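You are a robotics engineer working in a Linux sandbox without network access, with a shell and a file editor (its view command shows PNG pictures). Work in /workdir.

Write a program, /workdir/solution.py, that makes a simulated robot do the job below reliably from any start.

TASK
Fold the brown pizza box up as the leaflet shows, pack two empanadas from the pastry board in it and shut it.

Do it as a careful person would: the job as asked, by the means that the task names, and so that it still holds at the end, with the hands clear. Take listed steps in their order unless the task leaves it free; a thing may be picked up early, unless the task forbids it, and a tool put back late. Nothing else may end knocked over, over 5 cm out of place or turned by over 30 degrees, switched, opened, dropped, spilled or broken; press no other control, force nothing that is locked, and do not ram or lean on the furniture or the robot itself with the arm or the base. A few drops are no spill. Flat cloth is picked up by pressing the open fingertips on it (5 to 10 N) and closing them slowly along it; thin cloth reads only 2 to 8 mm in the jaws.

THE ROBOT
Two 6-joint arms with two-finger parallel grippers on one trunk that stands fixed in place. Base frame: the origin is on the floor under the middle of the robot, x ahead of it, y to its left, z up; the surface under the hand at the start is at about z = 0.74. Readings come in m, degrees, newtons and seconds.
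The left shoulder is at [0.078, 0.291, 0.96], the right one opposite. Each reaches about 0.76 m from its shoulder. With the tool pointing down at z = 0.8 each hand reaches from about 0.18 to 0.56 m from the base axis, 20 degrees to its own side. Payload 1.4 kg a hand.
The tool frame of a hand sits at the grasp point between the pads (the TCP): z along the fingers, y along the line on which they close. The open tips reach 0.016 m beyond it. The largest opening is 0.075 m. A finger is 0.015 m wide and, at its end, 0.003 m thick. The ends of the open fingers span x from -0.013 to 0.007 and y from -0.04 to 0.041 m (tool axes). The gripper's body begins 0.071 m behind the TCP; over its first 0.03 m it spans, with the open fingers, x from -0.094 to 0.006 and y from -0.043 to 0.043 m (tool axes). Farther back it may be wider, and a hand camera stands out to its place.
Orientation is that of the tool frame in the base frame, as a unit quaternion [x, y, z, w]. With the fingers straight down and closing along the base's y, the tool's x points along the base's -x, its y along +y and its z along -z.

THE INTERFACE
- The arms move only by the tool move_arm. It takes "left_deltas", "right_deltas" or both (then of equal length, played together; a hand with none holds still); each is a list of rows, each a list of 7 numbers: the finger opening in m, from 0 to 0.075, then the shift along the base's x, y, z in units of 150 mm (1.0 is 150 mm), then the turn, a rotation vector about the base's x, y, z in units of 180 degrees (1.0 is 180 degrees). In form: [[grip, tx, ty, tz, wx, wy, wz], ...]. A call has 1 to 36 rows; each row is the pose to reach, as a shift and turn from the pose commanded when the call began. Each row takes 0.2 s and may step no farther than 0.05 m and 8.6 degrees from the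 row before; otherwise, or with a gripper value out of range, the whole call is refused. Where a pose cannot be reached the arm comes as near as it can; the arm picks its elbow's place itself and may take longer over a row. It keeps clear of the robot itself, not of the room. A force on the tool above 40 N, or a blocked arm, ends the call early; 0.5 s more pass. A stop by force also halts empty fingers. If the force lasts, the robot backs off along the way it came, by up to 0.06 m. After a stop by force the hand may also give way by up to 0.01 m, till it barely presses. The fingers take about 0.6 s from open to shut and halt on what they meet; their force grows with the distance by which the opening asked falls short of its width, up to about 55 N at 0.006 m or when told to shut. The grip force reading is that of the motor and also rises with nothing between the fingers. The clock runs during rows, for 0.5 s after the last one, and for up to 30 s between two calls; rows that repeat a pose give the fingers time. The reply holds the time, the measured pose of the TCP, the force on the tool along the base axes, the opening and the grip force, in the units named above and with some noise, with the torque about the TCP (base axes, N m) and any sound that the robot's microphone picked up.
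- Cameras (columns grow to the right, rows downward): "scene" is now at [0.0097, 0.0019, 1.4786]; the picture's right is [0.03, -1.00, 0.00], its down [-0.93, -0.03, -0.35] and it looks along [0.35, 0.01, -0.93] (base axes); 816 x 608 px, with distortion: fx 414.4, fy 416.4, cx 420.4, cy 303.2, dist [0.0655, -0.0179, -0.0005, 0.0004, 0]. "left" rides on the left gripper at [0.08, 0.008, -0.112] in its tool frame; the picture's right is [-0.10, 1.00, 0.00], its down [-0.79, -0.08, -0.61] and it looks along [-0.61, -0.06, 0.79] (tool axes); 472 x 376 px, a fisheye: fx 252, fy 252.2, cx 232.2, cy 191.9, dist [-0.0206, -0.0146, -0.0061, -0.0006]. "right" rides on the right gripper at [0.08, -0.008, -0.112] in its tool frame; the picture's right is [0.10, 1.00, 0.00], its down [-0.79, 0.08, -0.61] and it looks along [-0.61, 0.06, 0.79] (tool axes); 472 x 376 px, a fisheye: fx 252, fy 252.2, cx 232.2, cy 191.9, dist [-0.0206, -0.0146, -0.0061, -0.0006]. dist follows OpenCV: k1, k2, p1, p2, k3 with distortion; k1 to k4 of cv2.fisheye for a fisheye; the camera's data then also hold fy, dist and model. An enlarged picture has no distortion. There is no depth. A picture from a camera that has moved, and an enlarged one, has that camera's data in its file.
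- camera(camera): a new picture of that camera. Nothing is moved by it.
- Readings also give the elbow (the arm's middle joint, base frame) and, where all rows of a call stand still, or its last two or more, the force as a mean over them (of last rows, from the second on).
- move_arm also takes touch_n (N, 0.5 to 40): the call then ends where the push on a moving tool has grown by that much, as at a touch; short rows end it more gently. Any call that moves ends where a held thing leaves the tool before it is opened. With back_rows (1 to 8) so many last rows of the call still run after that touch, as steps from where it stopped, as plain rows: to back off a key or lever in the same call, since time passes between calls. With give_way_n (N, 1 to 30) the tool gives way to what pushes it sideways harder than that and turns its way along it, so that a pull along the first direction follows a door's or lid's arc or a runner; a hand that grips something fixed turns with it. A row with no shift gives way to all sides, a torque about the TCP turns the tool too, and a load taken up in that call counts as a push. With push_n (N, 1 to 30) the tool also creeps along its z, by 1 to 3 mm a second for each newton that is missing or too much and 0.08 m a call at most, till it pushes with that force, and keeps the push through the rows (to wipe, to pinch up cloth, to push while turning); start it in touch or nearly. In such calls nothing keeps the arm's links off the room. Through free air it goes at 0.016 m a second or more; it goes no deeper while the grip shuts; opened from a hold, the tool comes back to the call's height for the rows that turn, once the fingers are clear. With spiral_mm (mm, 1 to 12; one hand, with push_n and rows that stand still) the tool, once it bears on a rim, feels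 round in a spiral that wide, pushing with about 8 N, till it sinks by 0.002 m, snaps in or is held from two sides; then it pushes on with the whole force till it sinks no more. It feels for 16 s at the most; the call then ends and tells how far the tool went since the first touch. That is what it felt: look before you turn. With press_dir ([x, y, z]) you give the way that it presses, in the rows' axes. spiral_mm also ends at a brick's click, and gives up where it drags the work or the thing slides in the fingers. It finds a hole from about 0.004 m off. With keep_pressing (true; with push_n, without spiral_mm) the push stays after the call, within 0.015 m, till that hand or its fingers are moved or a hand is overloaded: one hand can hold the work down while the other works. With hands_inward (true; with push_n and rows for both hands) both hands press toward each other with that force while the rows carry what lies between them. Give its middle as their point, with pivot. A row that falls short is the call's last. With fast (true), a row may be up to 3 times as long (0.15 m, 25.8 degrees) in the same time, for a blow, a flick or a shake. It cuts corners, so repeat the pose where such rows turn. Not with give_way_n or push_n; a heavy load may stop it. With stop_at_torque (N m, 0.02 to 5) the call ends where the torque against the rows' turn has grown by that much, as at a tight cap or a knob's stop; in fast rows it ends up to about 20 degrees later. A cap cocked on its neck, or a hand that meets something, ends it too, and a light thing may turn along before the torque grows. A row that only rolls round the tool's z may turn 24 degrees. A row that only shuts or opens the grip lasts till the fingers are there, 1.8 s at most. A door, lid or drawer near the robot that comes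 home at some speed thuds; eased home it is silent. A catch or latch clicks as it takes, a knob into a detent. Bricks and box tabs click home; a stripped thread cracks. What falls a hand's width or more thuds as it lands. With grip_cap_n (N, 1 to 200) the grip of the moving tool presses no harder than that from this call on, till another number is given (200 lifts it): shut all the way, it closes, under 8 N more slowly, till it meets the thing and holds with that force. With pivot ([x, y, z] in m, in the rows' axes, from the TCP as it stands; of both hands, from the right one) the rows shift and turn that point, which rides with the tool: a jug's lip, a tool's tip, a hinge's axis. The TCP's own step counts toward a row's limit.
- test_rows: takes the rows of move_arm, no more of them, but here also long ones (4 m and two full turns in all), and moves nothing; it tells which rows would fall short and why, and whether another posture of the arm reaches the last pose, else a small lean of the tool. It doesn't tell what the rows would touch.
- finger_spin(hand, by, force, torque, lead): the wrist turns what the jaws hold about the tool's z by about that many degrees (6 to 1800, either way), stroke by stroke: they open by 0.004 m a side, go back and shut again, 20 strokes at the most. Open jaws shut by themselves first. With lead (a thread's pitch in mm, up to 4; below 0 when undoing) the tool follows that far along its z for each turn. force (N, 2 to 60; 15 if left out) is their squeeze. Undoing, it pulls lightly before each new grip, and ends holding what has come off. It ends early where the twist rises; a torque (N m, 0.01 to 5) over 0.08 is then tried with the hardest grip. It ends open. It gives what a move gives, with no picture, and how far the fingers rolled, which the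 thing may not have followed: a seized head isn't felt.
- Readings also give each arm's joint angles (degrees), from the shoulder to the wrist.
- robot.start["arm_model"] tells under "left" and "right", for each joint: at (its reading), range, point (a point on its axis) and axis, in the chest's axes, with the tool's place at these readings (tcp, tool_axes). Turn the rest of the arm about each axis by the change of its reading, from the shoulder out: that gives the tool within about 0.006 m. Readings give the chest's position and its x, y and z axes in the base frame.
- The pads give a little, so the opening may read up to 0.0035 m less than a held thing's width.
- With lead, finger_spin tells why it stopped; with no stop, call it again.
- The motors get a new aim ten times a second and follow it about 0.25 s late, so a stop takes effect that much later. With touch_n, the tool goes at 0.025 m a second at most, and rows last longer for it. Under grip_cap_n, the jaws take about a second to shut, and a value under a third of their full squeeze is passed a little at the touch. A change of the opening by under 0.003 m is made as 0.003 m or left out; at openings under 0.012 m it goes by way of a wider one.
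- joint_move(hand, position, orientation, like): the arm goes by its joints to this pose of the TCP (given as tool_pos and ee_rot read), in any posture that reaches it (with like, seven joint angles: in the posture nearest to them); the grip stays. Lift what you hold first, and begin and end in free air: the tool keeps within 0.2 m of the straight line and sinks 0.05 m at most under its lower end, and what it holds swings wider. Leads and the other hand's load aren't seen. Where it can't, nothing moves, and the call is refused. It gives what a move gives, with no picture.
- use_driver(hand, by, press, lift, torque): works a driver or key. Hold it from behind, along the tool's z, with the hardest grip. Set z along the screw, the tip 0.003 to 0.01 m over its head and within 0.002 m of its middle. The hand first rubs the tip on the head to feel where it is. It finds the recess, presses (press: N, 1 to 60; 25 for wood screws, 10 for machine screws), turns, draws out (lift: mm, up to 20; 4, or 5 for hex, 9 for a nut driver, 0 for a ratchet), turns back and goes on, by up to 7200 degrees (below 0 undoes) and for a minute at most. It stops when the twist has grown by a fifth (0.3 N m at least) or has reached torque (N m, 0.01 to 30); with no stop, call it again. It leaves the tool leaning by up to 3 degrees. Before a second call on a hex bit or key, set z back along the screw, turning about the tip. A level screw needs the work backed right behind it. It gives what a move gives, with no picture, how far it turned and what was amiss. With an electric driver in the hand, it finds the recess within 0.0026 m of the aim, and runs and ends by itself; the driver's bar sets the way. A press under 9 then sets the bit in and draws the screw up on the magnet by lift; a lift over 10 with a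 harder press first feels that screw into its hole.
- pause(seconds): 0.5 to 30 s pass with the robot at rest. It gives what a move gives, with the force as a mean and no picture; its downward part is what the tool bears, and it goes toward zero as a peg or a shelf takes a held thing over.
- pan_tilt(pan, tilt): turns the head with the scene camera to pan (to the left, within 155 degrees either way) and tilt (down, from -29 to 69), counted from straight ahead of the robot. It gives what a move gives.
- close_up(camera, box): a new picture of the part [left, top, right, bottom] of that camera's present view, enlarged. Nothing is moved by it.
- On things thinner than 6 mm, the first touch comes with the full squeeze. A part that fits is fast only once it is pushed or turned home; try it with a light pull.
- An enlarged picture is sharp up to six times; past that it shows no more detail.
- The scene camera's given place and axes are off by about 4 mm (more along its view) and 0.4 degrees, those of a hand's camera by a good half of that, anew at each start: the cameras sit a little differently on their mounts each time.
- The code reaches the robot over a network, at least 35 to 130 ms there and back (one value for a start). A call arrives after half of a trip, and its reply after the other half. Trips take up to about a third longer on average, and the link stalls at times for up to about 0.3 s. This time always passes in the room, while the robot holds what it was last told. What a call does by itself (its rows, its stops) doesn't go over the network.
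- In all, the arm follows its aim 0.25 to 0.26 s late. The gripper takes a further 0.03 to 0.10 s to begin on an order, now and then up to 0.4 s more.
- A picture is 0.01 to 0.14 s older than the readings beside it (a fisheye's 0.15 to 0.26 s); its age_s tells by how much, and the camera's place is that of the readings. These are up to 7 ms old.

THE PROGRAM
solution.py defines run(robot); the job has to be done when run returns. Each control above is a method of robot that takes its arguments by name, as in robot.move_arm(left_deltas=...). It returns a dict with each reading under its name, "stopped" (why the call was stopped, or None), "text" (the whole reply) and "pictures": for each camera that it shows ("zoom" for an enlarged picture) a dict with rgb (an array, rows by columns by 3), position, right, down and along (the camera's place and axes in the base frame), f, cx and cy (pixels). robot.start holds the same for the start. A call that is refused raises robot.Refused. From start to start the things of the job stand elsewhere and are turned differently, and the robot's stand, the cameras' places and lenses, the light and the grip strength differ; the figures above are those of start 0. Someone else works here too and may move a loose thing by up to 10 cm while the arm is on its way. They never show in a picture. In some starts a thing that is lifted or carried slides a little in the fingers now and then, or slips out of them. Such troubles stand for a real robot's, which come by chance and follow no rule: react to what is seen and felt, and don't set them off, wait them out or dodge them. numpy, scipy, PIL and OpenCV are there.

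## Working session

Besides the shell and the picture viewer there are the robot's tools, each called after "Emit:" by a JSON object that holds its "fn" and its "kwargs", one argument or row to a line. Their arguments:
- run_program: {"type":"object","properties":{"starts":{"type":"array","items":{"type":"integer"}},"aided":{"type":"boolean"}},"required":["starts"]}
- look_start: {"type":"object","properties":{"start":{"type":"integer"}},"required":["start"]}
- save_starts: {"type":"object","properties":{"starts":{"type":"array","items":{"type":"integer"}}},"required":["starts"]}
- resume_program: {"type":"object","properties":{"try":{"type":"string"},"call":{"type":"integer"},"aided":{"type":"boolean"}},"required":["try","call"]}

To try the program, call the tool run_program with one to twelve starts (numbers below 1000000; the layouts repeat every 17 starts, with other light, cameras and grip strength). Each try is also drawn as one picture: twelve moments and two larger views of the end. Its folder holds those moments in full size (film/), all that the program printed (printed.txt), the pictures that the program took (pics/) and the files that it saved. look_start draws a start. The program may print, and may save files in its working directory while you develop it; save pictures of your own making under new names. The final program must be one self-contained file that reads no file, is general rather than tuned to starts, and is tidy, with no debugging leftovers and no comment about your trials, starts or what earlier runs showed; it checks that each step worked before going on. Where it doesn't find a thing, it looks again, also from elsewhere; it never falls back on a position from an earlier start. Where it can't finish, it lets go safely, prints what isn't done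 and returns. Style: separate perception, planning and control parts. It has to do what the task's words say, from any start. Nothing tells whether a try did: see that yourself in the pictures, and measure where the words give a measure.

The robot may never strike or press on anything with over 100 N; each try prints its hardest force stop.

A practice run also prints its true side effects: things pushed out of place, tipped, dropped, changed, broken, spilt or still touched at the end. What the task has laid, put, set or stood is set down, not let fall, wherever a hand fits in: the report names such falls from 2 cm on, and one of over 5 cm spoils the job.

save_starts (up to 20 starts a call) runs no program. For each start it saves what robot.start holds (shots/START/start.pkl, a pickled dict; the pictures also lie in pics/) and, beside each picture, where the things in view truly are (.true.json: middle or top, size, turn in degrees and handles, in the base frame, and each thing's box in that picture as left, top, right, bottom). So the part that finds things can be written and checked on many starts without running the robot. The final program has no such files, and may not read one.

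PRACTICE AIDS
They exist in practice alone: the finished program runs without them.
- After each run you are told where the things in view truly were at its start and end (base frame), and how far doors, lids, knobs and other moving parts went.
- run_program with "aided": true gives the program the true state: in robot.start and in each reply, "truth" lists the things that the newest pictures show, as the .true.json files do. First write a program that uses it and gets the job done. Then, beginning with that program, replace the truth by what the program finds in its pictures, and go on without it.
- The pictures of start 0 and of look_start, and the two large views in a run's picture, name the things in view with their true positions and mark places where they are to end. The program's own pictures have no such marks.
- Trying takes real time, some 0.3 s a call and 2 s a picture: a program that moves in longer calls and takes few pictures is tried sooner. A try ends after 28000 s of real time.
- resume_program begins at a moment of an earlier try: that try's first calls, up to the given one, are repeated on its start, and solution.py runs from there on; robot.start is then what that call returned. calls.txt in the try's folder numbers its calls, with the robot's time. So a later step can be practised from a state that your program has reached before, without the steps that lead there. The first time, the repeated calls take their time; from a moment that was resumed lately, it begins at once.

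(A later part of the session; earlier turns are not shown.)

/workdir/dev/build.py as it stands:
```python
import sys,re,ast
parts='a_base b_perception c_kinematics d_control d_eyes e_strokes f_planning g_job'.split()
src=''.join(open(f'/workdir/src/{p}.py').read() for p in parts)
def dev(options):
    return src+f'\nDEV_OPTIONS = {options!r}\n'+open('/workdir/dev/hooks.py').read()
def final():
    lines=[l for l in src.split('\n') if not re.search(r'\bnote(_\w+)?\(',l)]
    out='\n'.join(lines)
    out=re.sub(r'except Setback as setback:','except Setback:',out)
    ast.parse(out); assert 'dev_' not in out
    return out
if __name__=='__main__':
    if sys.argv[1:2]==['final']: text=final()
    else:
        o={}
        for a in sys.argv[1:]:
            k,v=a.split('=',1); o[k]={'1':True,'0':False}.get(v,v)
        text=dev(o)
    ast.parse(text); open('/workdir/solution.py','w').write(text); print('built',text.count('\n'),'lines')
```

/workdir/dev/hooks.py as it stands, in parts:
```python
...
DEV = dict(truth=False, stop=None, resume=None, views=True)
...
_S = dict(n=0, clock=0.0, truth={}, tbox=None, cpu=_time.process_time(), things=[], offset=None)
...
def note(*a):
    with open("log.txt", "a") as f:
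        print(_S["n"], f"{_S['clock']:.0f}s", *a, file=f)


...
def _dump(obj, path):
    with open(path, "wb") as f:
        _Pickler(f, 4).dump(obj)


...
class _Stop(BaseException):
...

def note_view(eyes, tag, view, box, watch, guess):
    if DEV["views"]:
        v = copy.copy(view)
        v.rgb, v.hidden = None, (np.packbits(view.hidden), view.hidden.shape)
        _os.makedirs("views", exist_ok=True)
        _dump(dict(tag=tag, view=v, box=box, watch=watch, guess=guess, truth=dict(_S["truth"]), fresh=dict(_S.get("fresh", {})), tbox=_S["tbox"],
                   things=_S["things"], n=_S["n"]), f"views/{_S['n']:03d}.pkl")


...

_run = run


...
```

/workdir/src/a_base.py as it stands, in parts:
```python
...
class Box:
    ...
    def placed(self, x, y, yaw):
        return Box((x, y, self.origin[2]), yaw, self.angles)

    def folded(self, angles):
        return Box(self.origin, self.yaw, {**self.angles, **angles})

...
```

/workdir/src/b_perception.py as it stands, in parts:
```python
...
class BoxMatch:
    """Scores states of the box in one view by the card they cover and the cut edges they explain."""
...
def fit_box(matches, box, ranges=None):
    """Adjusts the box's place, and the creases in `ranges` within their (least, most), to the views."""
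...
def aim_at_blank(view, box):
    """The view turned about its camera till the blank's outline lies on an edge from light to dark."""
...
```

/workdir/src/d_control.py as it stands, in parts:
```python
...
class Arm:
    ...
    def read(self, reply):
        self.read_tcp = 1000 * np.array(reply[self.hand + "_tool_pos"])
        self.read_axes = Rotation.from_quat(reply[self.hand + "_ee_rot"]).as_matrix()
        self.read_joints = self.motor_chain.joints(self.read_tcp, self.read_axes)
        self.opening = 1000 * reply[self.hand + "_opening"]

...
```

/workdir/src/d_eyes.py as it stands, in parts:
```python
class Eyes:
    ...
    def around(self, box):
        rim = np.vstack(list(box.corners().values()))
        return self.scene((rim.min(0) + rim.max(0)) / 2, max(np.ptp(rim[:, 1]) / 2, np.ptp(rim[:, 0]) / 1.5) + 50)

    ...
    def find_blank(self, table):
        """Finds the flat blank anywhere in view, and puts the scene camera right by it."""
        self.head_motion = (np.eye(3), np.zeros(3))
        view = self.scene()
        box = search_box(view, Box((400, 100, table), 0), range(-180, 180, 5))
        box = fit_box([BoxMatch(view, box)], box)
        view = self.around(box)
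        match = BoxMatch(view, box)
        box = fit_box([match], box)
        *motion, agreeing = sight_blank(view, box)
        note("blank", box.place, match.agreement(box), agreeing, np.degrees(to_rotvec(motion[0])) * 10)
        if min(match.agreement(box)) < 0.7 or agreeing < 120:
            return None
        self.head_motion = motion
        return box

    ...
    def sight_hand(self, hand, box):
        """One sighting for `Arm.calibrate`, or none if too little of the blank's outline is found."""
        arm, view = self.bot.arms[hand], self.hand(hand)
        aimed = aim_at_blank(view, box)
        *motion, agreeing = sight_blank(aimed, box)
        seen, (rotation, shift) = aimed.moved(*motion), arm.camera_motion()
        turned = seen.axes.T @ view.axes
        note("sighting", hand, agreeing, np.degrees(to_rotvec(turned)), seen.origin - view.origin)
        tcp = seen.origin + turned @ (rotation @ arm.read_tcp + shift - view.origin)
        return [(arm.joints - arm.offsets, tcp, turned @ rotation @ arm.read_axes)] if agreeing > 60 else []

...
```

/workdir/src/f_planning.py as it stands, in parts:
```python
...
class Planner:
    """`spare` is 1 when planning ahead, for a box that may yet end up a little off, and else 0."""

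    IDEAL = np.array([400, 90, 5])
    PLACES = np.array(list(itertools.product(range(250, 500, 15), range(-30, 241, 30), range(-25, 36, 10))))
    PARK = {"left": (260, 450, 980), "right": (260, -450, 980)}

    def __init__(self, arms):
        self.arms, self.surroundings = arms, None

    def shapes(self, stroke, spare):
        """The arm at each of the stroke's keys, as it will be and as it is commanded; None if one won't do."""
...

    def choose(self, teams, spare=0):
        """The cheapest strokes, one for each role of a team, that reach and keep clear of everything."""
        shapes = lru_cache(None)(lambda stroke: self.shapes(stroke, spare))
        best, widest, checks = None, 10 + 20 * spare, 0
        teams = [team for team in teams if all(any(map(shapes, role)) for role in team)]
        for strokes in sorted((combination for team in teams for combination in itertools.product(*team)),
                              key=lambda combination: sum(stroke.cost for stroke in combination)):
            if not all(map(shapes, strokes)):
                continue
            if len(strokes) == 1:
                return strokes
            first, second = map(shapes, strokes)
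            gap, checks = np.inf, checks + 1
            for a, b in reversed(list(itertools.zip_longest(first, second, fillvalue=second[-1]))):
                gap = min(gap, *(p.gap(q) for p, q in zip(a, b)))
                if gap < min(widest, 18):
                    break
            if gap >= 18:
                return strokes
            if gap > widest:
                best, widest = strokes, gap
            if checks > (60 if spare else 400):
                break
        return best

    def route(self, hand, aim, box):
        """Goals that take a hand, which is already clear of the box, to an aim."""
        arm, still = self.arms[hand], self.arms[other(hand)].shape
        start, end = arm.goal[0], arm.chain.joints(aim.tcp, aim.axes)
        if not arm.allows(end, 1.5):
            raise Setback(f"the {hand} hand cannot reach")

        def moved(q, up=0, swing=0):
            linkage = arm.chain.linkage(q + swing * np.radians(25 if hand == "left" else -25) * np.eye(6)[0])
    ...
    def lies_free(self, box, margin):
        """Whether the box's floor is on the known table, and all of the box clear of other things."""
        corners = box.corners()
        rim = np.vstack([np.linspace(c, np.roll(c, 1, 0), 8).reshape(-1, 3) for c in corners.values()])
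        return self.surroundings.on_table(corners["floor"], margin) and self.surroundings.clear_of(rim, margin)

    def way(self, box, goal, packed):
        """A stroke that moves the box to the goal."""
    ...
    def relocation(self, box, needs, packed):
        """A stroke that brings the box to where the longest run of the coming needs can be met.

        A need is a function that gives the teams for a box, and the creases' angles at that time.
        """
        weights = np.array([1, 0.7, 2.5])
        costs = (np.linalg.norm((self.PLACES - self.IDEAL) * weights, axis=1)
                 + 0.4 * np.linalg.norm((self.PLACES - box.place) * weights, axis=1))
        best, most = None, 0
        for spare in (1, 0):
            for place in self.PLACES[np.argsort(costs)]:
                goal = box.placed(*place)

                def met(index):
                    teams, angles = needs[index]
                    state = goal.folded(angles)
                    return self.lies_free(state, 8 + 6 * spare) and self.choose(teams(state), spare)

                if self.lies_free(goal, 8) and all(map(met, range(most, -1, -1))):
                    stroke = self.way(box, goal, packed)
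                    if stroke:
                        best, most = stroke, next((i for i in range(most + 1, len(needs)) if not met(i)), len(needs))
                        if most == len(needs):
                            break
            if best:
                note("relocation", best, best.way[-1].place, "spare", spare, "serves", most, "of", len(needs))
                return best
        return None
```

```bash
cd /workdir; python3 - <<'E'
p='/workdir/src/f_planning.py'; s=open(p).read()
a=s.index('    def choose(self, teams, spare=0):'); b=s.index('    def route(self')
s=s[:a]+'''    def choose(self, teams, spare=0):
        """The cheapest strokes, one for each role of a team, that reach and keep clear of everything."""
        shapes = lru_cache(None)(lambda stroke: self.shapes(stroke, spare))
        teams = [team for team in teams if all(any(map(shapes, role)) for role in team)]
        choices = sorted((strokes for team in teams for strokes in itertools.product(*team)),
                         key=lambda strokes: sum(stroke.cost for stroke in strokes))
        best, widest = None, 10 + 4 * spare
        for strokes in itertools.islice((strokes for strokes in choices if all(map(shapes, strokes))), 400):
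            if len(strokes) == 1:
                return strokes
            first, second = map(shapes, strokes)
            gap = np.inf
            for a, b in reversed(list(itertools.zip_longest(first, second, fillvalue=second[-1]))):
                gap = min(gap, *(p.gap(q) for p, q in zip(a, b)))
                if gap < widest:
                    break
            if gap >= 18:
                return strokes
            if gap > widest:
                best, widest = strokes, gap
        return best

    def reaches(self, teams, spare):
        return any(all(any(self.shapes(stroke, spare) for stroke in role) for role in team) for team in teams)

'''+s[b:]
a=s.index('        best, most = None, 0\n        for spare in (1, 0):')
s=s[:a]+'''        for spare in (1, 0):
            best, most, patience = None, 0, 120
            for place in self.PLACES[np.argsort(costs)]:
                goal = box.placed(*place)

                def met(index):
                    teams, angles = needs[index]
                    state, check = goal.folded(angles), self.reaches if index else self.choose
                    return self.lies_free(state, 8 + 6 * spare) and check(teams(state), spare)

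                if not self.lies_free(goal, 8):
                    continue
                stroke = all(map(met, range(most, -1, -1))) and self.way(box, goal, packed)
                if stroke:
                    best, most = stroke, next((i for i in range(most + 1, len(needs)) if not met(i)), len(needs))
                patience -= bool(best)
                if most == len(needs) or not patience:
                    break
            if best:
                note("relocation", best, best.way[-1].place, "spare", spare, "serves", most, "of", len(needs))
                return best
        return None
'''
s=s.replace("IDEAL = np.array([400, 90, 5])","IDEAL = np.array([385, 90, 8])")
open(p,'w').write(s)
p='/workdir/dev/hooks.py'; s=open(p).read()
s=s.replace('''_run = run
''','''_relocate = Job.relocate


def _dev_relocate(self):
    if DEV["stop"] == "relocate":
        _dump((self, {k: v for k, v in _S.items() if k != "robot"}), f"ck_{_S['n']}.pkl")
        raise _Stop()
    return _relocate(self)


Job.relocate = _dev_relocate
_run = run
''')
s=s.replace('''def note_view(eyes, tag, view, box, watch, guess):
''','''def note_view(eyes, tag, view, box, watch=None, guess=None):
''')
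open(p,'w').write(s)
p='/workdir/src/d_eyes.py'; s=open(p).read()
s=s.replace('''        aimed = aim_at_blank(view, box)
''','''        note_view(self, "sight " + hand, view, box)
        aimed = aim_at_blank(view, box)
''')
s=s.replace('''        view = self.around(box)
        match = BoxMatch(view, box)
        box = fit_box([match], box)
''','''        view = self.around(box)
        note_view(self, "blank", view, box)
        match = BoxMatch(view, box)
        box = fit_box([match], box)
''')
open(p,'w').write(s)
E
python3 dev/build.py stop=relocate
```

```text
built 2475 lines
```

Emit:
{"fn": "run_program", "kwargs": {
  "starts": [17,18,19,20,21,22,23,24,26,27,28,32],
  "aided": true
}}

```text
start 17: the program ran to its end; ended at 47 s after 25 calls; force stops 0; side effects: none; picture: runs/071_start17/film.png
truly, at the start (base frame, m): brown pizza box middle [0.261, 0.141, 0.741], turned -39.0 degrees; empanada middle [0.296, -0.126, 0.769], turned -121.0 degrees; brown pizza box inside top [0.262, 0.142, 0.743], turned -39.0 degrees; empanada middle [0.372, -0.18, 0.769], turned -133.0 degrees; pastry board middle [0.334, -0.153, 0.747], turned -126.0 degrees; brown pizza box right front ear middle [0.279, -0.002, 0.741], turned to -0.0 degrees (shut 90.0, open 0.0); brown pizza box front wall middle [0.2, 0.064, 0.741], turned to -0.0 degrees (shut 90.0, open 0.0); brown pizza box right side middle [0.342, 0.076, 0.741], turned to 0.0 degrees (shut 90.0, open 0.0); brown pizza box inner wall middle [0.169, 0.026, 0.741], turned to 0.0 degrees (shut 90.0, open 0.0); brown pizza box wall top middle [0.184, 0.045, 0.741], turned to 0.0 degrees (shut 90.0, open 0.0); rusty sieve middle [0.42, -0.33, 0.786], turned -90.0 degrees; brown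 pizza box back wall middle [0.323, 0.217, 0.741], turned to -0.0 degrees (shut 90.0, open 0.0); brown pizza box left side middle [0.181, 0.205, 0.741], turned to 0.0 degrees (shut 90.0, open 0.0); brown pizza box right back ear middle [0.403, 0.152, 0.741], turned to 0.0 degrees (shut 90.0, open 0.0); brown pizza box left back ear middle [0.242, 0.281, 0.741], turned to 0.0 degrees (shut 90.0, open 0.0); new sieve middle [0.31, -0.41, 0.786], turned -90.0 degrees
truly, at the end (base frame, m): brown pizza box middle [0.261, 0.141, 0.742], turned -39.0 degrees; empanada middle [0.296, -0.126, 0.769], turned -121.0 degrees; brown pizza box inside top [0.262, 0.142, 0.743], turned -39.0 degrees; empanada middle [0.372, -0.18, 0.769], turned -133.0 degrees; new sieve middle [0.31, -0.41, 0.786], turned -90.0 degrees; ring nut middle [0.21, -0.44, 0.75], turned 180.0 degrees; brown pizza box left lid wing middle [0.31, 0.35, 0.741], turned to 0.0 degrees (shut 90.0, open 0.0); rusty sieve middle [0.42, -0.33, 0.786], turned -90.0 degrees; brown pizza box left back ear middle [0.242, 0.281, 0.742], turned to 0.0 degrees (shut 90.0, open 0.0); brown pizza box lid middle [0.381, 0.29, 0.741], turned to -0.0 degrees (shut 90.0, open 0.0); brown pizza box lid flap middle [0.437, 0.359, 0.741], turned to -0.0 degrees (shut 90.0, open 0.0); brown pizza box back wall middle [0.323, 0.217, 0.742], turned to 0.0 degrees (shut 90.0, open 0.0); brown pizza box left side middle [0.181, 0.205, 0.742], turned to 0.0 degrees (shut 90.0, open 0.0); scrap tray middle [0.31, -0.75, 0.755], turned -90.0 degrees; brown pizza box right lid wing middle [0.456, 0.233, 0.741], turned to 0.0 degrees (shut 90.0, open 0.0); pastry board middle [0.334, -0.153, 0.747], turned -126.0 degrees
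truly, parts that move: brown pizza box right front ear turns from 90 (shut) to 0 (open) degrees: -0 at the start, -0 to -0 on the way, -0 at the end; brown pizza box front wall turns from 90 (shut) to 0 (open) degrees: -0 at the start, -0 to -0 on the way, -0 at the end; brown pizza box right side turns from 90 (shut) to 0 (open) degrees: 0 at the start, 0 to 0 on the way, 0 at the end; brown pizza box inner wall turns from 90 (shut) to 0 (open) degrees: 0 at the start, 0 to 0 on the way, -0 at the end; brown pizza box wall top turns from 90 (shut) to 0 (open) degrees: 0 at the start, 0 to 0 on the way, -0 at the end; brown pizza box back wall turns from 90 (shut) to 0 (open) degrees: -0 at the start, -0 to -0 on the way, 0 at the end; brown pizza box left side turns from 90 (shut) to 0 (open) degrees: 0 at the start, 0 to 0 on the way, 0 at the end; brown pizza box right back ear turns from 90 (shut) to 0 (open) degrees: 0 at the start, 0 to 0 on the way, 0 at the end

start 18: the program ran to its end; ended at 80 s after 55 calls; force stops 0; side effects: none; picture: runs/071_start18/film.png
truly, at the start (base frame, m): brown pizza box middle [0.357, 0.154, 0.741], turned 29.0 degrees; empanada middle [0.447, -0.182, 0.769], turned 130.0 degrees; brown pizza box inside top [0.356, 0.156, 0.743], turned 29.0 degrees; empanada middle [0.511, -0.114, 0.769], turned 142.0 degrees; new sieve middle [0.41, -0.46, 0.786], turned -90.0 degrees; ring nut middle [0.31, -0.49, 0.75], turned 180.0 degrees; brown pizza box left side middle [0.267, 0.104, 0.741], turned to 0.0 degrees (shut 90.0, open 0.0); brown pizza box left back ear middle [0.22, 0.19, 0.741], turned to 0.0 degrees (shut 90.0, open 0.0); brown pizza box back wall middle [0.309, 0.24, 0.741],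 turned to -0.0 degrees (shut 90.0, open 0.0); brown pizza box front wall middle [0.404, 0.068, 0.741], turned to -0.0 degrees (shut 90.0, open 0.0); brown pizza box left front ear middle [0.315, 0.017, 0.741], turned to -0.0 degrees (shut 90.0, open 0.0); brown pizza box wall top middle [0.416, 0.046, 0.741], turned to -0.0 degrees (shut 90.0, open 0.0); brown pizza box right side middle [0.447, 0.204, 0.741], turned to 0.0 degrees (shut 90.0, open 0.0); brown pizza box right back ear middle [0.4, 0.289, 0.741], turned to 0.0 degrees (shut 90.0, open 0.0); rusty sieve middle [0.52, -0.38, 0.786], turned -90.0 degrees; brown pizza box inner wall middle [0.428, 0.025, 0.741], turned to 0.0 degrees (shut 90.0, open 0.0)
truly, at the end (base frame, m): brown pizza box middle [0.357, 0.154, 0.742], turned 29.0 degrees; empanada middle [0.447, -0.182, 0.769], turned 130.0 degrees; brown pizza box inside top [0.356, 0.156, 0.743], turned 29.0 degrees; empanada middle [0.511, -0.114, 0.769], turned 142.0 degrees; new sieve middle [0.41, -0.46, 0.786], turned -90.0 degrees; brown pizza box lid flap middle [0.222, 0.399, 0.741], turned to -0.0 degrees (shut 90.0, open 0.0); ring nut middle [0.31, -0.49, 0.75], turned 180.0 degrees; brown pizza box right lid wing middle [0.345, 0.369, 0.741], turned to 0.0 degrees (shut 90.0, open 0.0); brown pizza box lid middle [0.264, 0.322, 0.741], turned to -0.0 degrees (shut 90.0, open 0.0); brown pizza box left lid wing middle [0.181, 0.279, 0.741], turned to 0.0 degrees (shut 90.0, open 0.0); rusty sieve middle [0.52, -0.38, 0.786], turned -90.0 degrees; brown pizza box right back ear middle [0.4, 0.289, 0.742], turned to 0.0 degrees (shut 90.0, open 0.0); brown pizza box back wall middle [0.309, 0.24, 0.742], turned to 0.0 degrees (shut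 90.0, open 0.0); brown pizza box left back ear middle [0.22, 0.19, 0.742], turned to 0.0 degrees (shut 90.0, open 0.0); brown pizza box right side middle [0.447, 0.204, 0.742], turned to 0.0 degrees (shut 90.0, open 0.0); brown pizza box left side middle [0.267, 0.104, 0.742], turned to 0.0 degrees (shut 90.0, open 0.0)
truly, parts that move: brown pizza box left side turns from 90 (shut) to 0 (open) degrees: 0 at the start, 0 to 0 on the way, 0 at the end; brown pizza box left back ear turns from 90 (shut) to 0 (open) degrees: 0 at the start, 0 to 0 on the way, 0 at the end; brown pizza box back wall turns from 90 (shut) to 0 (open) degrees: -0 at the start, -0 to -0 on the way, 0 at the end; brown pizza box front wall turns from 90 (shut) to 0 (open) degrees: -0 at the start, -0 to -0 on the way, -0 at the end; brown pizza box left front ear turns from 90 (shut) to 0 (open) degrees: -0 at the start, -0 to -0 on the way, -0 at the end; brown pizza box wall top turns from 90 (shut) to 0 (open) degrees: -0 at the start, -0 to -0 on the way, -0 at the end; brown pizza box right side turns from 90 (shut) to 0 (open) degrees: 0 at the start, 0 to 0 on the way, 0 at the end; brown pizza box right back ear turns from 90 (shut) to 0 (open) degrees: 0 at the start, 0 to 0 on the way, 0 at the end

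start 19: the program ran to its end; ended at 43 s after 26 calls; force stops 0; side effects: none; picture: runs/071_start19/film.png
truly, at the start (base frame, m): brown pizza box middle [0.512, -0.046, 0.741], turned 29.0 degrees; empanada middle [0.444, -0.356, 0.769], turned -159.0 degrees; brown pizza box inside top [0.511, -0.045, 0.743], turned 29.0 degrees; empanada middle [0.401, -0.274, 0.769], turned -147.0 degrees; pastry board middle [0.423, -0.315, 0.747], turned -152.0 degrees; brown pizza box lid flap middle [0.375, 0.197, 0.741], turned to 0.0 degrees (shut 90.0, open 0.0); brown pizza box left front ear middle [0.471, -0.184, 0.741], turned to -0.0 degrees (shut 90.0, open 0.0); brown pizza box left side middle [0.422, -0.097, 0.741], turned to 0.0 degrees (shut 90.0, open 0.0); new sieve middle [0.46, -0.51, 0.786], turned -90.0 degrees; brown pizza box left back ear middle [0.375, -0.012, 0.741], turned to 0.0 degrees (shut 90.0, open 0.0); brown pizza box lid middle [0.418, 0.12, 0.741], turned to 0.0 degrees (shut 90.0, open 0.0); ring nut middle [0.36, -0.54, 0.75], turned -180.0 degrees; brown pizza box right lid wing middle [0.498, 0.168, 0.741], turned to 0.0 degrees (shut 90.0, open 0.0); rusty sieve middle [0.57, -0.43, 0.786], turned -90.0 degrees; brown pizza box left lid wing middle [0.336, 0.077, 0.741], turned to 0.0 degrees (shut 90.0, open 0.0); brown pizza box front wall middle [0.56, -0.132, 0.741], turned to -0.0 degrees (shut 90.0, open 0.0)
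truly, at the end (base frame, m): brown pizza box middle [0.512, -0.046, 0.742], turned 29.0 degrees; empanada middle [0.444, -0.356, 0.769], turned -159.0 degrees; brown pizza box inside top [0.511, -0.045, 0.743], turned 29.0 degrees; empanada middle [0.401, -0.274, 0.769], turned -147.0 degrees; ring nut middle [0.36, -0.54, 0.75], turned -180.0 degrees; new sieve middle [0.46, -0.51, 0.786], turned -90.0 degrees; pastry board middle [0.423, -0.315, 0.747], turned -152.0 degrees; rusty sieve middle [0.57, -0.43, 0.786], turned -90.0 degrees; brown pizza box lid flap middle [0.375, 0.197, 0.741], turned to 0.0 degrees (shut 90.0, open 0.0); brown pizza box left front ear middle [0.471, -0.184, 0.742], turned to 0.0 degrees (shut 90.0, open 0.0); brown pizza box lid middle [0.418, 0.12, 0.741], turned to 0.0 degrees (shut 90.0, open 0.0); brown pizza box right lid wing middle [0.498, 0.168, 0.741], turned to -0.0 degrees (shut 90.0, open 0.0)
truly, parts that move: brown pizza box lid flap turns from 90 (shut) to 0 (open) degrees: 0 at the start, 0 to 0 on the way, 0 at the end; brown pizza box left front ear turns from 90 (shut) to 0 (open) degrees: -0 at the start, -0 to -0 on the way, 0 at the end; brown pizza box left side turns from 90 (shut) to 0 (open) degrees: 0 at the start, 0 to 0 on the way, 0 at the end; brown pizza box left back ear turns from 90 (shut) to 0 (open) degrees: 0 at the start, 0 to 0 on the way, 0 at the end; brown pizza box lid turns from 90 (shut) to 0 (open) degrees: 0 at the start, 0 to 0 on the way, 0 at the end; brown pizza box right lid wing turns from 90 (shut) to 0 (open) degrees: 0 at the start, 0 to 0 on the way, -0 at the end; brown pizza box left lid wing turns from 90 (shut) to 0 (open) degrees: 0 at the start, 0 to 0 on the way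, 0 at the end; brown pizza box front wall turns from 90 (shut) to 0 (open) degrees: -0 at the start, -0 to -0 on the way, 0 at the end

start 20: the program ran to its end; ended at 46 s after 27 calls; force stops 0; side effects: none; picture: runs/071_start20/film.png
truly, at the start (base frame, m): brown pizza box middle [0.393, 0.173, 0.741], turned -12.0 degrees; empanada middle [0.413, -0.222, 0.769], turned -37.0 degrees; brown pizza box inside top [0.393, 0.175, 0.743], turned -12.0 degrees; empanada middle [0.475, -0.153, 0.769], turned -49.0 degrees; brown pizza box left front ear middle [0.272, 0.096, 0.741], turned to -0.0 degrees (shut 90.0, open 0.0); brown pizza box front wall middle [0.373, 0.077, 0.741], turned to -0.0 degrees (shut 90.0, open 0.0); brown pizza box wall top middle [0.368, 0.053, 0.741], turned to -0.0 degrees (shut 90.0, open 0.0); pastry board middle [0.444, -0.187, 0.747], turned -42.0 degrees; brown pizza box inner wall middle [0.363, 0.029, 0.741], turned to 0.0 degrees (shut 90.0, open 0.0); brown pizza box left side middle [0.292, 0.195, 0.741], turned to 0.0 degrees (shut 90.0, open 0.0); brown pizza box right front ear middle [0.473, 0.054, 0.741], turned to -0.0 degrees (shut 90.0, open 0.0); brown pizza box right side middle [0.494, 0.152, 0.741], turned to 0.0 degrees (shut 90.0, open 0.0); brown pizza box left back ear middle [0.313, 0.29, 0.741], turned to 0.0 degrees (shut 90.0, open 0.0); brown pizza box back wall middle [0.413, 0.27, 0.741], turned to -0.0 degrees (shut 90.0, open 0.0); rusty sieve middle [0.52, -0.38, 0.786], turned -90.0 degrees; brown pizza box right back ear middle [0.514, 0.248, 0.741], turned to 0.0 degrees (shut 90.0, open 0.0)
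truly, at the end (base frame, m): brown pizza box middle [0.393, 0.173, 0.742], turned -12.0 degrees; empanada middle [0.413, -0.222, 0.769], turned -37.0 degrees; brown pizza box inside top [0.393, 0.175, 0.743], turned -12.0 degrees; empanada middle [0.475, -0.153, 0.769], turned -49.0 degrees; ring nut middle [0.31, -0.49, 0.75], turned 180.0 degrees; new sieve middle [0.41, -0.46, 0.786], turned -90.0 degrees; brown pizza box left lid wing middle [0.342, 0.383, 0.741], turned to 0.0 degrees (shut 90.0, open 0.0); brown pizza box left back ear middle [0.313, 0.29, 0.742], turned to 0.0 degrees (shut 90.0, open 0.0); brown pizza box lid flap middle [0.451, 0.447, 0.741], turned to -0.0 degrees (shut 90.0, open 0.0); brown pizza box lid middle [0.432, 0.361, 0.741], turned to -0.0 degrees (shut 90.0, open 0.0); rusty sieve middle [0.52, -0.38, 0.786], turned -90.0 degrees; brown pizza box back wall middle [0.413, 0.27, 0.742], turned to 0.0 degrees (shut 90.0, open 0.0); brown pizza box left side middle [0.292, 0.195, 0.742], turned to 0.0 degrees (shut 90.0, open 0.0); brown pizza box right lid wing middle [0.524, 0.344, 0.741], turned to 0.0 degrees (shut 90.0, open 0.0); pastry board middle [0.444, -0.187, 0.747], turned -42.0 degrees; brown pizza box right back ear middle [0.514, 0.248, 0.742], turned to 0.0 degrees (shut 90.0, open 0.0)
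truly, parts that move: brown pizza box left front ear turns from 90 (shut) to 0 (open) degrees: -0 at the start, -0 to -0 on the way, 0 at the end; brown pizza box front wall turns from 90 (shut) to 0 (open) degrees: -0 at the start, -0 to -0 on the way, 0 at the end; brown pizza box wall top turns from 90 (shut) to 0 (open) degrees: -0 at the start, -0 to -0 on the way, -0 at the end; brown pizza box inner wall turns from 90 (shut) to 0 (open) degrees: 0 at the start, 0 to 0 on the way, -0 at the end; brown pizza box left side turns from 90 (shut) to 0 (open) degrees: 0 at the start, 0 to 0 on the way, 0 at the end; brown pizza box right front ear turns from 90 (shut) to 0 (open) degrees: -0 at the start, -0 to -0 on the way, 0 at the end; brown pizza box right side turns from 90 (shut) to 0 (open) degrees: 0 at the start, 0 to 0 on the way, 0 at the end; brown pizza box left back ear turns from 90 (shut) to 0 (open) degrees: 0 at the start, 0 to 0 on the way, 0 at the end

start 21: the program ran to its end; ended at 45 s after 27 calls; force stops 0; side effects: none; picture: runs/071_start21/film.png
truly, at the start (base frame, m): brown pizza box middle [0.274, 0.017, 0.741], turned -13.0 degrees; empanada middle [0.252, -0.275, 0.769], turned -106.0 degrees; brown pizza box inside top [0.274, 0.019, 0.743], turned -13.0 degrees; empanada middle [0.339, -0.309, 0.769], turned -118.0 degrees; rusty sieve middle [0.42, -0.48, 0.786], turned -90.0 degrees; brown pizza box back wall middle [0.296, 0.113, 0.741], turned to -0.0 degrees (shut 90.0, open 0.0); pastry board middle [0.295, -0.292, 0.747], turned -111.0 degrees; brown pizza box left side middle [0.173, 0.04, 0.741], turned to 0.0 degrees (shut 90.0, open 0.0); brown pizza box right side middle [0.375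, -0.006, 0.741], turned to 0.0 degrees (shut 90.0, open 0.0); brown pizza box front wall middle [0.252, -0.079, 0.741], turned to -0.0 degrees (shut 90.0, open 0.0); brown pizza box left back ear middle [0.195, 0.135, 0.741], turned to 0.0 degrees (shut 90.0, open 0.0); brown pizza box right back ear middle [0.396, 0.09, 0.741], turned to 0.0 degrees (shut 90.0, open 0.0); brown pizza box wall top middle [0.247, -0.103, 0.741], turned to -0.0 degrees (shut 90.0, open 0.0); new sieve middle [0.31, -0.56, 0.786], turned -90.0 degrees; brown pizza box left front ear middle [0.151, -0.058, 0.741], turned to -0.0 degrees (shut 90.0, open 0.0); brown pizza box right front ear middle [0.352, -0.104, 0.741], turned to -0.0 degrees (shut 90.0, open 0.0)
truly, at the end (base frame, m): brown pizza box middle [0.274, 0.017, 0.742], turned -13.0 degrees; empanada middle [0.252, -0.275, 0.769], turned -106.0 degrees; brown pizza box inside top [0.274, 0.019, 0.743], turned -13.0 degrees; empanada middle [0.339, -0.309, 0.769], turned -118.0 degrees; new sieve middle [0.31, -0.56, 0.786], turned -90.0 degrees; rusty sieve middle [0.42, -0.48, 0.786], turned -90.0 degrees; ring nut middle [0.21, -0.59, 0.75], turned 180.0 degrees; pastry board middle [0.295, -0.292, 0.747], turned -111.0 degrees; brown pizza box lid flap middle [0.336, 0.29, 0.741], turned to -0.0 degrees (shut 90.0, open 0.0); brown pizza box left lid wing middle [0.226, 0.227, 0.741], turned to 0.0 degrees (shut 90.0, open 0.0); brown pizza box lid middle [0.316, 0.204, 0.741], turned to 0.0 degrees (shut 90.0, open 0.0); brown pizza box right lid wing middle [0.408, 0.186, 0.741], turned to 0.0 degrees (shut 90.0, open 0.0); brown pizza box left back ear middle [0.195, 0.135, 0.742], turned to 0.0 degrees (shut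 90.0, open 0.0); brown pizza box back wall middle [0.296, 0.113, 0.742], turned to -0.0 degrees (shut 90.0, open 0.0); brown pizza box inner wall middle [0.241, -0.127, 0.742], turned to -0.0 degrees (shut 90.0, open 0.0); brown pizza box wall top middle [0.247, -0.103, 0.742], turned to -0.0 degrees (shut 90.0, open 0.0)
truly, parts that move: brown pizza box back wall turns from 90 (shut) to 0 (open) degrees: -0 at the start, -0 to -0 on the way, -0 at the end; brown pizza box left side turns from 90 (shut) to 0 (open) degrees: 0 at the start, 0 to 0 on the way, 0 at the end; brown pizza box right side turns from 90 (shut) to 0 (open) degrees: 0 at the start, 0 to 0 on the way, 0 at the end; brown pizza box front wall turns from 90 (shut) to 0 (open) degrees: -0 at the start, -0 to -0 on the way, 0 at the end; brown pizza box left back ear turns from 90 (shut) to 0 (open) degrees: 0 at the start, 0 to 0 on the way, 0 at the end; brown pizza box right back ear turns from 90 (shut) to 0 (open) degrees: 0 at the start, 0 to 0 on the way, 0 at the end; brown pizza box wall top turns from 90 (shut) to 0 (open) degrees: -0 at the start, -0 to -0 on the way, -0 at the end; brown pizza box left front ear turns from 90 (shut) to 0 (open) degrees: -0 at the start, -0 to -0 on the way, 0 at the end

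start 22: the program ran to its end; ended at 45 s after 26 calls; force stops 0; side effects: none; picture: runs/071_start22/film.png
truly, at the start (base frame, m): brown pizza box middle [0.465, 0.065, 0.741], turned -13.0 degrees; empanada middle [0.547, -0.222, 0.769], turned -75.0 degrees; brown pizza box inside top [0.466, 0.067, 0.743], turned -13.0 degrees; empanada middle [0.639, -0.206, 0.769], turned -87.0 degrees; brown pizza box inner wall middle [0.432, -0.079, 0.741], turned to 0.0 degrees (shut 90.0, open 0.0); brown pizza box left lid wing middle [0.418, 0.275, 0.741], turned to 0.0 degrees (shut 90.0, open 0.0); new sieve middle [0.51, -0.46, 0.786], turned -90.0 degrees; brown pizza box wall top middle [0.438, -0.055, 0.741], turned to -0.0 degrees (shut 90.0, open 0.0); brown pizza box lid flap middle [0.529, 0.338, 0.741], turned to 0.0 degrees (shut 90.0, open 0.0); ring nut middle [0.41, -0.49, 0.75], turned 180.0 degrees; pastry board middle [0.593, -0.214, 0.747], turned -80.0 degrees; brown pizza box front wall middle [0.443, -0.031, 0.741], turned to -0.0 degrees (shut 90.0, open 0.0); brown pizza box left front ear middle [0.342, -0.009, 0.741], turned to -0.0 degrees (shut 90.0, open 0.0); rusty sieve middle [0.62, -0.38, 0.786], turned -90.0 degrees; brown pizza box lid middle [0.509, 0.252, 0.741], turned to 0.0 degrees (shut 90.0, open 0.0); brown pizza box right front ear middle [0.543, -0.056, 0.741], turned to -0.0 degrees (shut 90.0, open 0.0)
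truly, at the end (base frame, m): brown pizza box middle [0.465, 0.065, 0.742], turned -13.0 degrees; empanada middle [0.547, -0.222, 0.769], turned -75.0 degrees; brown pizza box inside top [0.466, 0.067, 0.743], turned -13.0 degrees; empanada middle [0.639, -0.206, 0.769], turned -87.0 degrees; ring nut middle [0.41, -0.49, 0.75], turned 180.0 degrees; new sieve middle [0.51, -0.46, 0.786], turned -90.0 degrees; brown pizza box left lid wing middle [0.418, 0.275, 0.742], turned to 0.0 degrees (shut 90.0, open 0.0); brown pizza box left back ear middle [0.387, 0.184, 0.742], turned to 0.0 degrees (shut 90.0, open 0.0); brown pizza box lid flap middle [0.529, 0.338, 0.741], turned to -0.0 degrees (shut 90.0, open 0.0); brown pizza box lid middle [0.509, 0.252, 0.742], turned to -0.0 degrees (shut 90.0, open 0.0); rusty sieve middle [0.62, -0.38, 0.786], turned -90.0 degrees; brown pizza box back wall middle [0.488, 0.161, 0.742], turned to 0.0 degrees (shut 90.0, open 0.0); brown pizza box left side middle [0.365, 0.089, 0.742], turned to 0.0 degrees (shut 90.0, open 0.0)
truly, parts that move: brown pizza box inner wall turns from 90 (shut) to 0 (open) degrees: 0 at the start, 0 to 0 on the way, -0 at the end; brown pizza box left lid wing turns from 90 (shut) to 0 (open) degrees: 0 at the start, 0 to 0 on the way, 0 at the end; brown pizza box wall top turns from 90 (shut) to 0 (open) degrees: -0 at the start, -0 to -0 on the way, -0 at the end; brown pizza box lid flap turns from 90 (shut) to 0 (open) degrees: 0 at the start, 0 to 0 on the way, -0 at the end; brown pizza box front wall turns from 90 (shut) to 0 (open) degrees: -0 at the start, -0 to -0 on the way, -0 at the end; brown pizza box left front ear turns from 90 (shut) to 0 (open) degrees: -0 at the start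, -0 to -0 on the way, -0 at the end; brown pizza box lid turns from 90 (shut) to 0 (open) degrees: 0 at the start, 0 to 0 on the way, -0 at the end; brown pizza box right front ear turns from 90 (shut) to 0 (open) degrees: -0 at the start, -0 to -0 on the way, -0 at the end

start 23: the program ran to its end; ended at 40 s after 24 calls; force stops 0; side effects: none; picture: runs/071_start23/film.png
truly, at the start (base frame, m): brown pizza box middle [0.473, 0.114, 0.741], turned -34.0 degrees; empanada middle [0.475, -0.25, 0.769], turned 164.0 degrees; brown pizza box inside top [0.474, 0.116, 0.743], turned -34.0 degrees; empanada middle [0.49, -0.158, 0.769], turned 176.0 degrees; brown pizza box left side middle [0.387, 0.172, 0.741], turned to 0.0 degrees (shut 90.0, open 0.0); brown pizza box left front ear middle [0.331, 0.089, 0.741], turned to -0.0 degrees (shut 90.0, open 0.0); brown pizza box left back ear middle [0.442, 0.253, 0.741], turned to 0.0 degrees (shut 90.0, open 0.0); brown pizza box front wall middle [0.418, 0.033, 0.741], turned to -0.0 degrees (shut 90.0, open 0.0); brown pizza box wall top middle [0.404, 0.012, 0.741], turned to -0.0 degrees (shut 90.0, open 0.0); brown pizza box back wall middle [0.527, 0.196, 0.741], turned to -0.0 degrees (shut 90.0, open 0.0); brown pizza box inner wall middle [0.39, -0.008, 0.741], turned to 0.0 degrees (shut 90.0, open 0.0); brown pizza box left lid wing middle [0.504, 0.327, 0.741], turned to 0.0 degrees (shut 90.0, open 0.0); ring nut middle [0.41, -0.49, 0.75], turned 180.0 degrees; brown pizza box right side middle [0.558, 0.057, 0.741], turned to 0.0 degrees (shut 90.0, open 0.0); brown pizza box lid middle [0.579, 0.273, 0.741], turned to 0.0 degrees (shut 90.0, open 0.0); brown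 pizza box right front ear middle [0.502, -0.026, 0.741], turned to -0.0 degrees (shut 90.0, open 0.0)
truly, at the end (base frame, m): brown pizza box middle [0.473, 0.114, 0.742], turned -34.0 degrees; empanada middle [0.475, -0.25, 0.769], turned 164.0 degrees; brown pizza box inside top [0.474, 0.116, 0.743], turned -34.0 degrees; empanada middle [0.49, -0.158, 0.769], turned 176.0 degrees; ring nut middle [0.41, -0.49, 0.75], turned 180.0 degrees; new sieve middle [0.51, -0.46, 0.786], turned -90.0 degrees; brown pizza box left back ear middle [0.442, 0.253, 0.742], turned to 0.0 degrees (shut 90.0, open 0.0); brown pizza box left lid wing middle [0.504, 0.327, 0.742], turned to 0.0 degrees (shut 90.0, open 0.0); brown pizza box left side middle [0.387, 0.172, 0.742], turned to 0.0 degrees (shut 90.0, open 0.0); rusty sieve middle [0.62, -0.38, 0.786], turned -90.0 degrees; pastry board middle [0.483, -0.204, 0.747], turned 171.0 degrees; brown pizza box left front ear middle [0.331, 0.089, 0.742], turned to -0.0 degrees (shut 90.0, open 0.0); brown pizza box lid middle [0.579, 0.273, 0.742], turned to -0.0 degrees (shut 90.0, open 0.0); brown pizza box back wall middle [0.527, 0.196, 0.742], turned to 0.0 degrees (shut 90.0, open 0.0)
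truly, parts that move: brown pizza box left side turns from 90 (shut) to 0 (open) degrees: 0 at the start, 0 to 0 on the way, 0 at the end; brown pizza box left front ear turns from 90 (shut) to 0 (open) degrees: -0 at the start, -0 to -0 on the way, -0 at the end; brown pizza box left back ear turns from 90 (shut) to 0 (open) degrees: 0 at the start, 0 to 0 on the way, 0 at the end; brown pizza box front wall turns from 90 (shut) to 0 (open) degrees: -0 at the start, -0 to -0 on the way, -0 at the end; brown pizza box wall top turns from 90 (shut) to 0 (open) degrees: -0 at the start, -0 to -0 on the way, -0 at the end; brown pizza box back wall turns from 90 (shut) to 0 (open) degrees: -0 at the start, -0 to -0 on the way, 0 at the end; brown pizza box inner wall turns from 90 (shut) to 0 (open) degrees: 0 at the start, 0 to 0 on the way, -0 at the end; brown pizza box left lid wing turns from 90 (shut) to 0 (open) degrees: 0 at the start, 0 to 0 on the way, 0 at the end

start 24: the program ran to its end; ended at 37 s after 25 calls; force stops 0; side effects: none; picture: runs/071_start24/film.png
truly, at the start (base frame, m): brown pizza box middle [0.488, 0.172, 0.741], turned 32.0 degrees; empanada middle [0.46, -0.153, 0.769], turned 113.0 degrees; brown pizza box inside top [0.488, 0.173, 0.743], turned 32.0 degrees; empanada middle [0.371, -0.18, 0.769], turned 101.0 degrees; brown pizza box left back ear middle [0.35, 0.201, 0.741], turned to 0.0 degrees (shut 90.0, open 0.0); brown pizza box left lid wing middle [0.307, 0.288, 0.741], turned to 0.0 degrees (shut 90.0, open 0.0); brown pizza box left side middle [0.401, 0.117, 0.741], turned to 0.0 degrees (shut 90.0, open 0.0); brown pizza box back wall middle [0.437, 0.255, 0.741], turned to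 -0.0 degrees (shut 90.0, open 0.0); brown pizza box lid middle [0.388, 0.334, 0.741], turned to 0.0 degrees (shut 90.0, open 0.0); ring nut middle [0.36, -0.54, 0.75], turned 180.0 degrees; brown pizza box left front ear middle [0.453, 0.032, 0.741], turned to -0.0 degrees (shut 90.0, open 0.0); new sieve middle [0.46, -0.51, 0.786], turned -90.0 degrees; brown pizza box lid flap middle [0.342, 0.41, 0.741], turned to 0.0 degrees (shut 90.0, open 0.0); brown pizza box right back ear middle [0.525, 0.309, 0.741], turned to 0.0 degrees (shut 90.0, open 0.0); brown pizza box right lid wing middle [0.466, 0.386, 0.741], turned to 0.0 degrees (shut 90.0, open 0.0); brown pizza box front wall middle [0.54, 0.088, 0.741], turned to -0.0 degrees (shut 90.0, open 0.0)
truly, at the end (base frame, m): brown pizza box middle [0.488, 0.172, 0.742], turned 32.0 degrees; empanada middle [0.46, -0.153, 0.769], turned 113.0 degrees; brown pizza box inside top [0.488, 0.173, 0.743], turned 32.0 degrees; empanada middle [0.371, -0.18, 0.769], turned 101.0 degrees; brown pizza box lid flap middle [0.342, 0.41, 0.741], turned to -0.0 degrees (shut 90.0, open 0.0); ring nut middle [0.36, -0.54, 0.75], turned 180.0 degrees; brown pizza box left lid wing middle [0.307, 0.288, 0.741], turned to 0.0 degrees (shut 90.0, open 0.0); brown pizza box lid middle [0.388, 0.334, 0.741], turned to 0.0 degrees (shut 90.0, open 0.0); new sieve middle [0.46, -0.51, 0.786], turned -90.0 degrees; brown pizza box right lid wing middle [0.466, 0.386, 0.741], turned to 0.0 degrees (shut 90.0, open 0.0); brown pizza box back wall middle [0.437, 0.255, 0.741], turned to -0.0 degrees (shut 90.0, open 0.0); brown pizza box left back ear middle [0.35, 0.201, 0.742], turned to 0.0 degrees (shut 90.0, open 0.0); rusty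 sieve middle [0.57, -0.43, 0.786], turned -90.0 degrees; brown pizza box right back ear middle [0.525, 0.309, 0.742], turned to 0.0 degrees (shut 90.0, open 0.0); pastry board middle [0.416, -0.167, 0.747], turned 108.0 degrees; brown pizza box left side middle [0.4, 0.118, 0.742], turned to 0.0 degrees (shut 90.0, open 0.0)
truly, parts that move: brown pizza box left back ear turns from 90 (shut) to 0 (open) degrees: 0 at the start, 0 to 0 on the way, 0 at the end; brown pizza box left lid wing turns from 90 (shut) to 0 (open) degrees: 0 at the start, 0 to 0 on the way, 0 at the end; brown pizza box left side turns from 90 (shut) to 0 (open) degrees: 0 at the start, 0 to 0 on the way, 0 at the end; brown pizza box back wall turns from 90 (shut) to 0 (open) degrees: -0 at the start, -0 to -0 on the way, -0 at the end; brown pizza box lid turns from 90 (shut) to 0 (open) degrees: 0 at the start, 0 to 0 on the way, 0 at the end; brown pizza box left front ear turns from 90 (shut) to 0 (open) degrees: -0 at the start, -0 to -0 on the way, 0 at the end; brown pizza box lid flap turns from 90 (shut) to 0 (open) degrees: 0 at the start, 0 to 0 on the way, -0 at the end; brown pizza box right back ear turns from 90 (shut) to 0 (open) degrees: 0 at the start, 0 to 0 on the way, 0 at the end

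start 26: the program ran to its end; ended at 42 s after 25 calls; force stops 0; side effects: none; picture: runs/071_start26/film.png
truly, at the start (base frame, m): brown pizza box middle [0.426, 0.262, 0.741], turned 5.0 degrees; empanada middle [0.5, -0.061, 0.769], turned 145.0 degrees; brown pizza box inside top [0.426, 0.264, 0.743], turned 5.0 degrees; empanada middle [0.44, -0.132, 0.769], turned 133.0 degrees; ring nut middle [0.36, -0.39, 0.75], turned 180.0 degrees; new sieve middle [0.46, -0.36, 0.786], turned -90.0 degrees; brown pizza box left side middle [0.323, 0.253, 0.741], turned to 0.0 degrees (shut 90.0, open 0.0); brown pizza box left back ear middle [0.315, 0.35, 0.741], turned to 0.0 degrees (shut 90.0, open 0.0); brown pizza box left front ear middle [0.333, 0.153, 0.741], turned to -0.0 degrees (shut 90.0, open 0.0); brown pizza box back wall middle [0.417, 0.36, 0.741], turned to -0.0 degrees (shut 90.0, open 0.0); brown pizza box front wall middle [0.435, 0.164, 0.741], turned to -0.0 degrees (shut 90.0, open 0.0); brown pizza box left lid wing middle [0.315, 0.447, 0.741], turned to 0.0 degrees (shut 90.0, open 0.0); brown pizza box wall top middle [0.437, 0.139, 0.741], turned to -0.0 degrees (shut 90.0, open 0.0); brown pizza box inner wall middle [0.44, 0.115, 0.741], turned to 0.0 degrees (shut 90.0, open 0.0); brown pizza box lid middle [0.409, 0.452, 0.741], turned to 0.0 degrees (shut 90.0, open 0.0); rusty sieve middle [0.57, -0.28, 0.786], turned -90.0 degrees
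truly, at the end (base frame, m): brown pizza box middle [0.426, 0.262, 0.742], turned 5.0 degrees; empanada middle [0.5, -0.061, 0.769], turned 145.0 degrees; brown pizza box inside top [0.426, 0.264, 0.743], turned 5.0 degrees; empanada middle [0.44, -0.132, 0.769], turned 133.0 degrees; brown pizza box left lid wing middle [0.315, 0.447, 0.741], turned to 0.0 degrees (shut 90.0, open 0.0); ring nut middle [0.36, -0.39, 0.75], turned 180.0 degrees; brown pizza box left back ear middle [0.315, 0.35, 0.742], turned to 0.0 degrees (shut 90.0, open 0.0); brown pizza box lid middle [0.409, 0.452, 0.741], turned to -0.0 degrees (shut 90.0, open 0.0); brown pizza box lid flap middle [0.4, 0.541, 0.741], turned to -0.0 degrees (shut 90.0, open 0.0); new sieve middle [0.46, -0.36, 0.786], turned -90.0 degrees; brown pizza box back wall middle [0.417, 0.36, 0.742], turned to 0.0 degrees (shut 90.0, open 0.0); brown pizza box left side middle [0.323, 0.253, 0.742], turned to 0.0 degrees (shut 90.0, open 0.0); brown pizza box right lid wing middle [0.501, 0.464, 0.741], turned to 0.0 degrees (shut 90.0, open 0.0); brown pizza box right back ear middle [0.52, 0.369, 0.742], turned to 0.0 degrees (shut 90.0, open 0.0); brown pizza box left front ear middle [0.333, 0.153, 0.742], turned to -0.0 degrees (shut 90.0, open 0.0); scrap tray middle [0.46, -0.7, 0.755], turned -90.0 degrees
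truly, parts that move: brown pizza box left side turns from 90 (shut) to 0 (open) degrees: 0 at the start, 0 to 0 on the way, 0 at the end; brown pizza box left back ear turns from 90 (shut) to 0 (open) degrees: 0 at the start, 0 to 0 on the way, 0 at the end; brown pizza box left front ear turns from 90 (shut) to 0 (open) degrees: -0 at the start, -0 to -0 on the way, -0 at the end; brown pizza box back wall turns from 90 (shut) to 0 (open) degrees: -0 at the start, -0 to -0 on the way, 0 at the end; brown pizza box front wall turns from 90 (shut) to 0 (open) degrees: -0 at the start, -0 to -0 on the way, -0 at the end; brown pizza box left lid wing turns from 90 (shut) to 0 (open) degrees: 0 at the start, 0 to 0 on the way, 0 at the end; brown pizza box wall top turns from 90 (shut) to 0 (open) degrees: -0 at the start, -0 to -0 on the way, -0 at the end; brown pizza box inner wall turns from 90 (shut) to 0 (open) degrees: 0 at the start, 0 to 0 on the way, -0 at the end

start 27: the program ran to its end; ended at 46 s after 27 calls; force stops 0; side effects: none; picture: runs/071_start27/film.png
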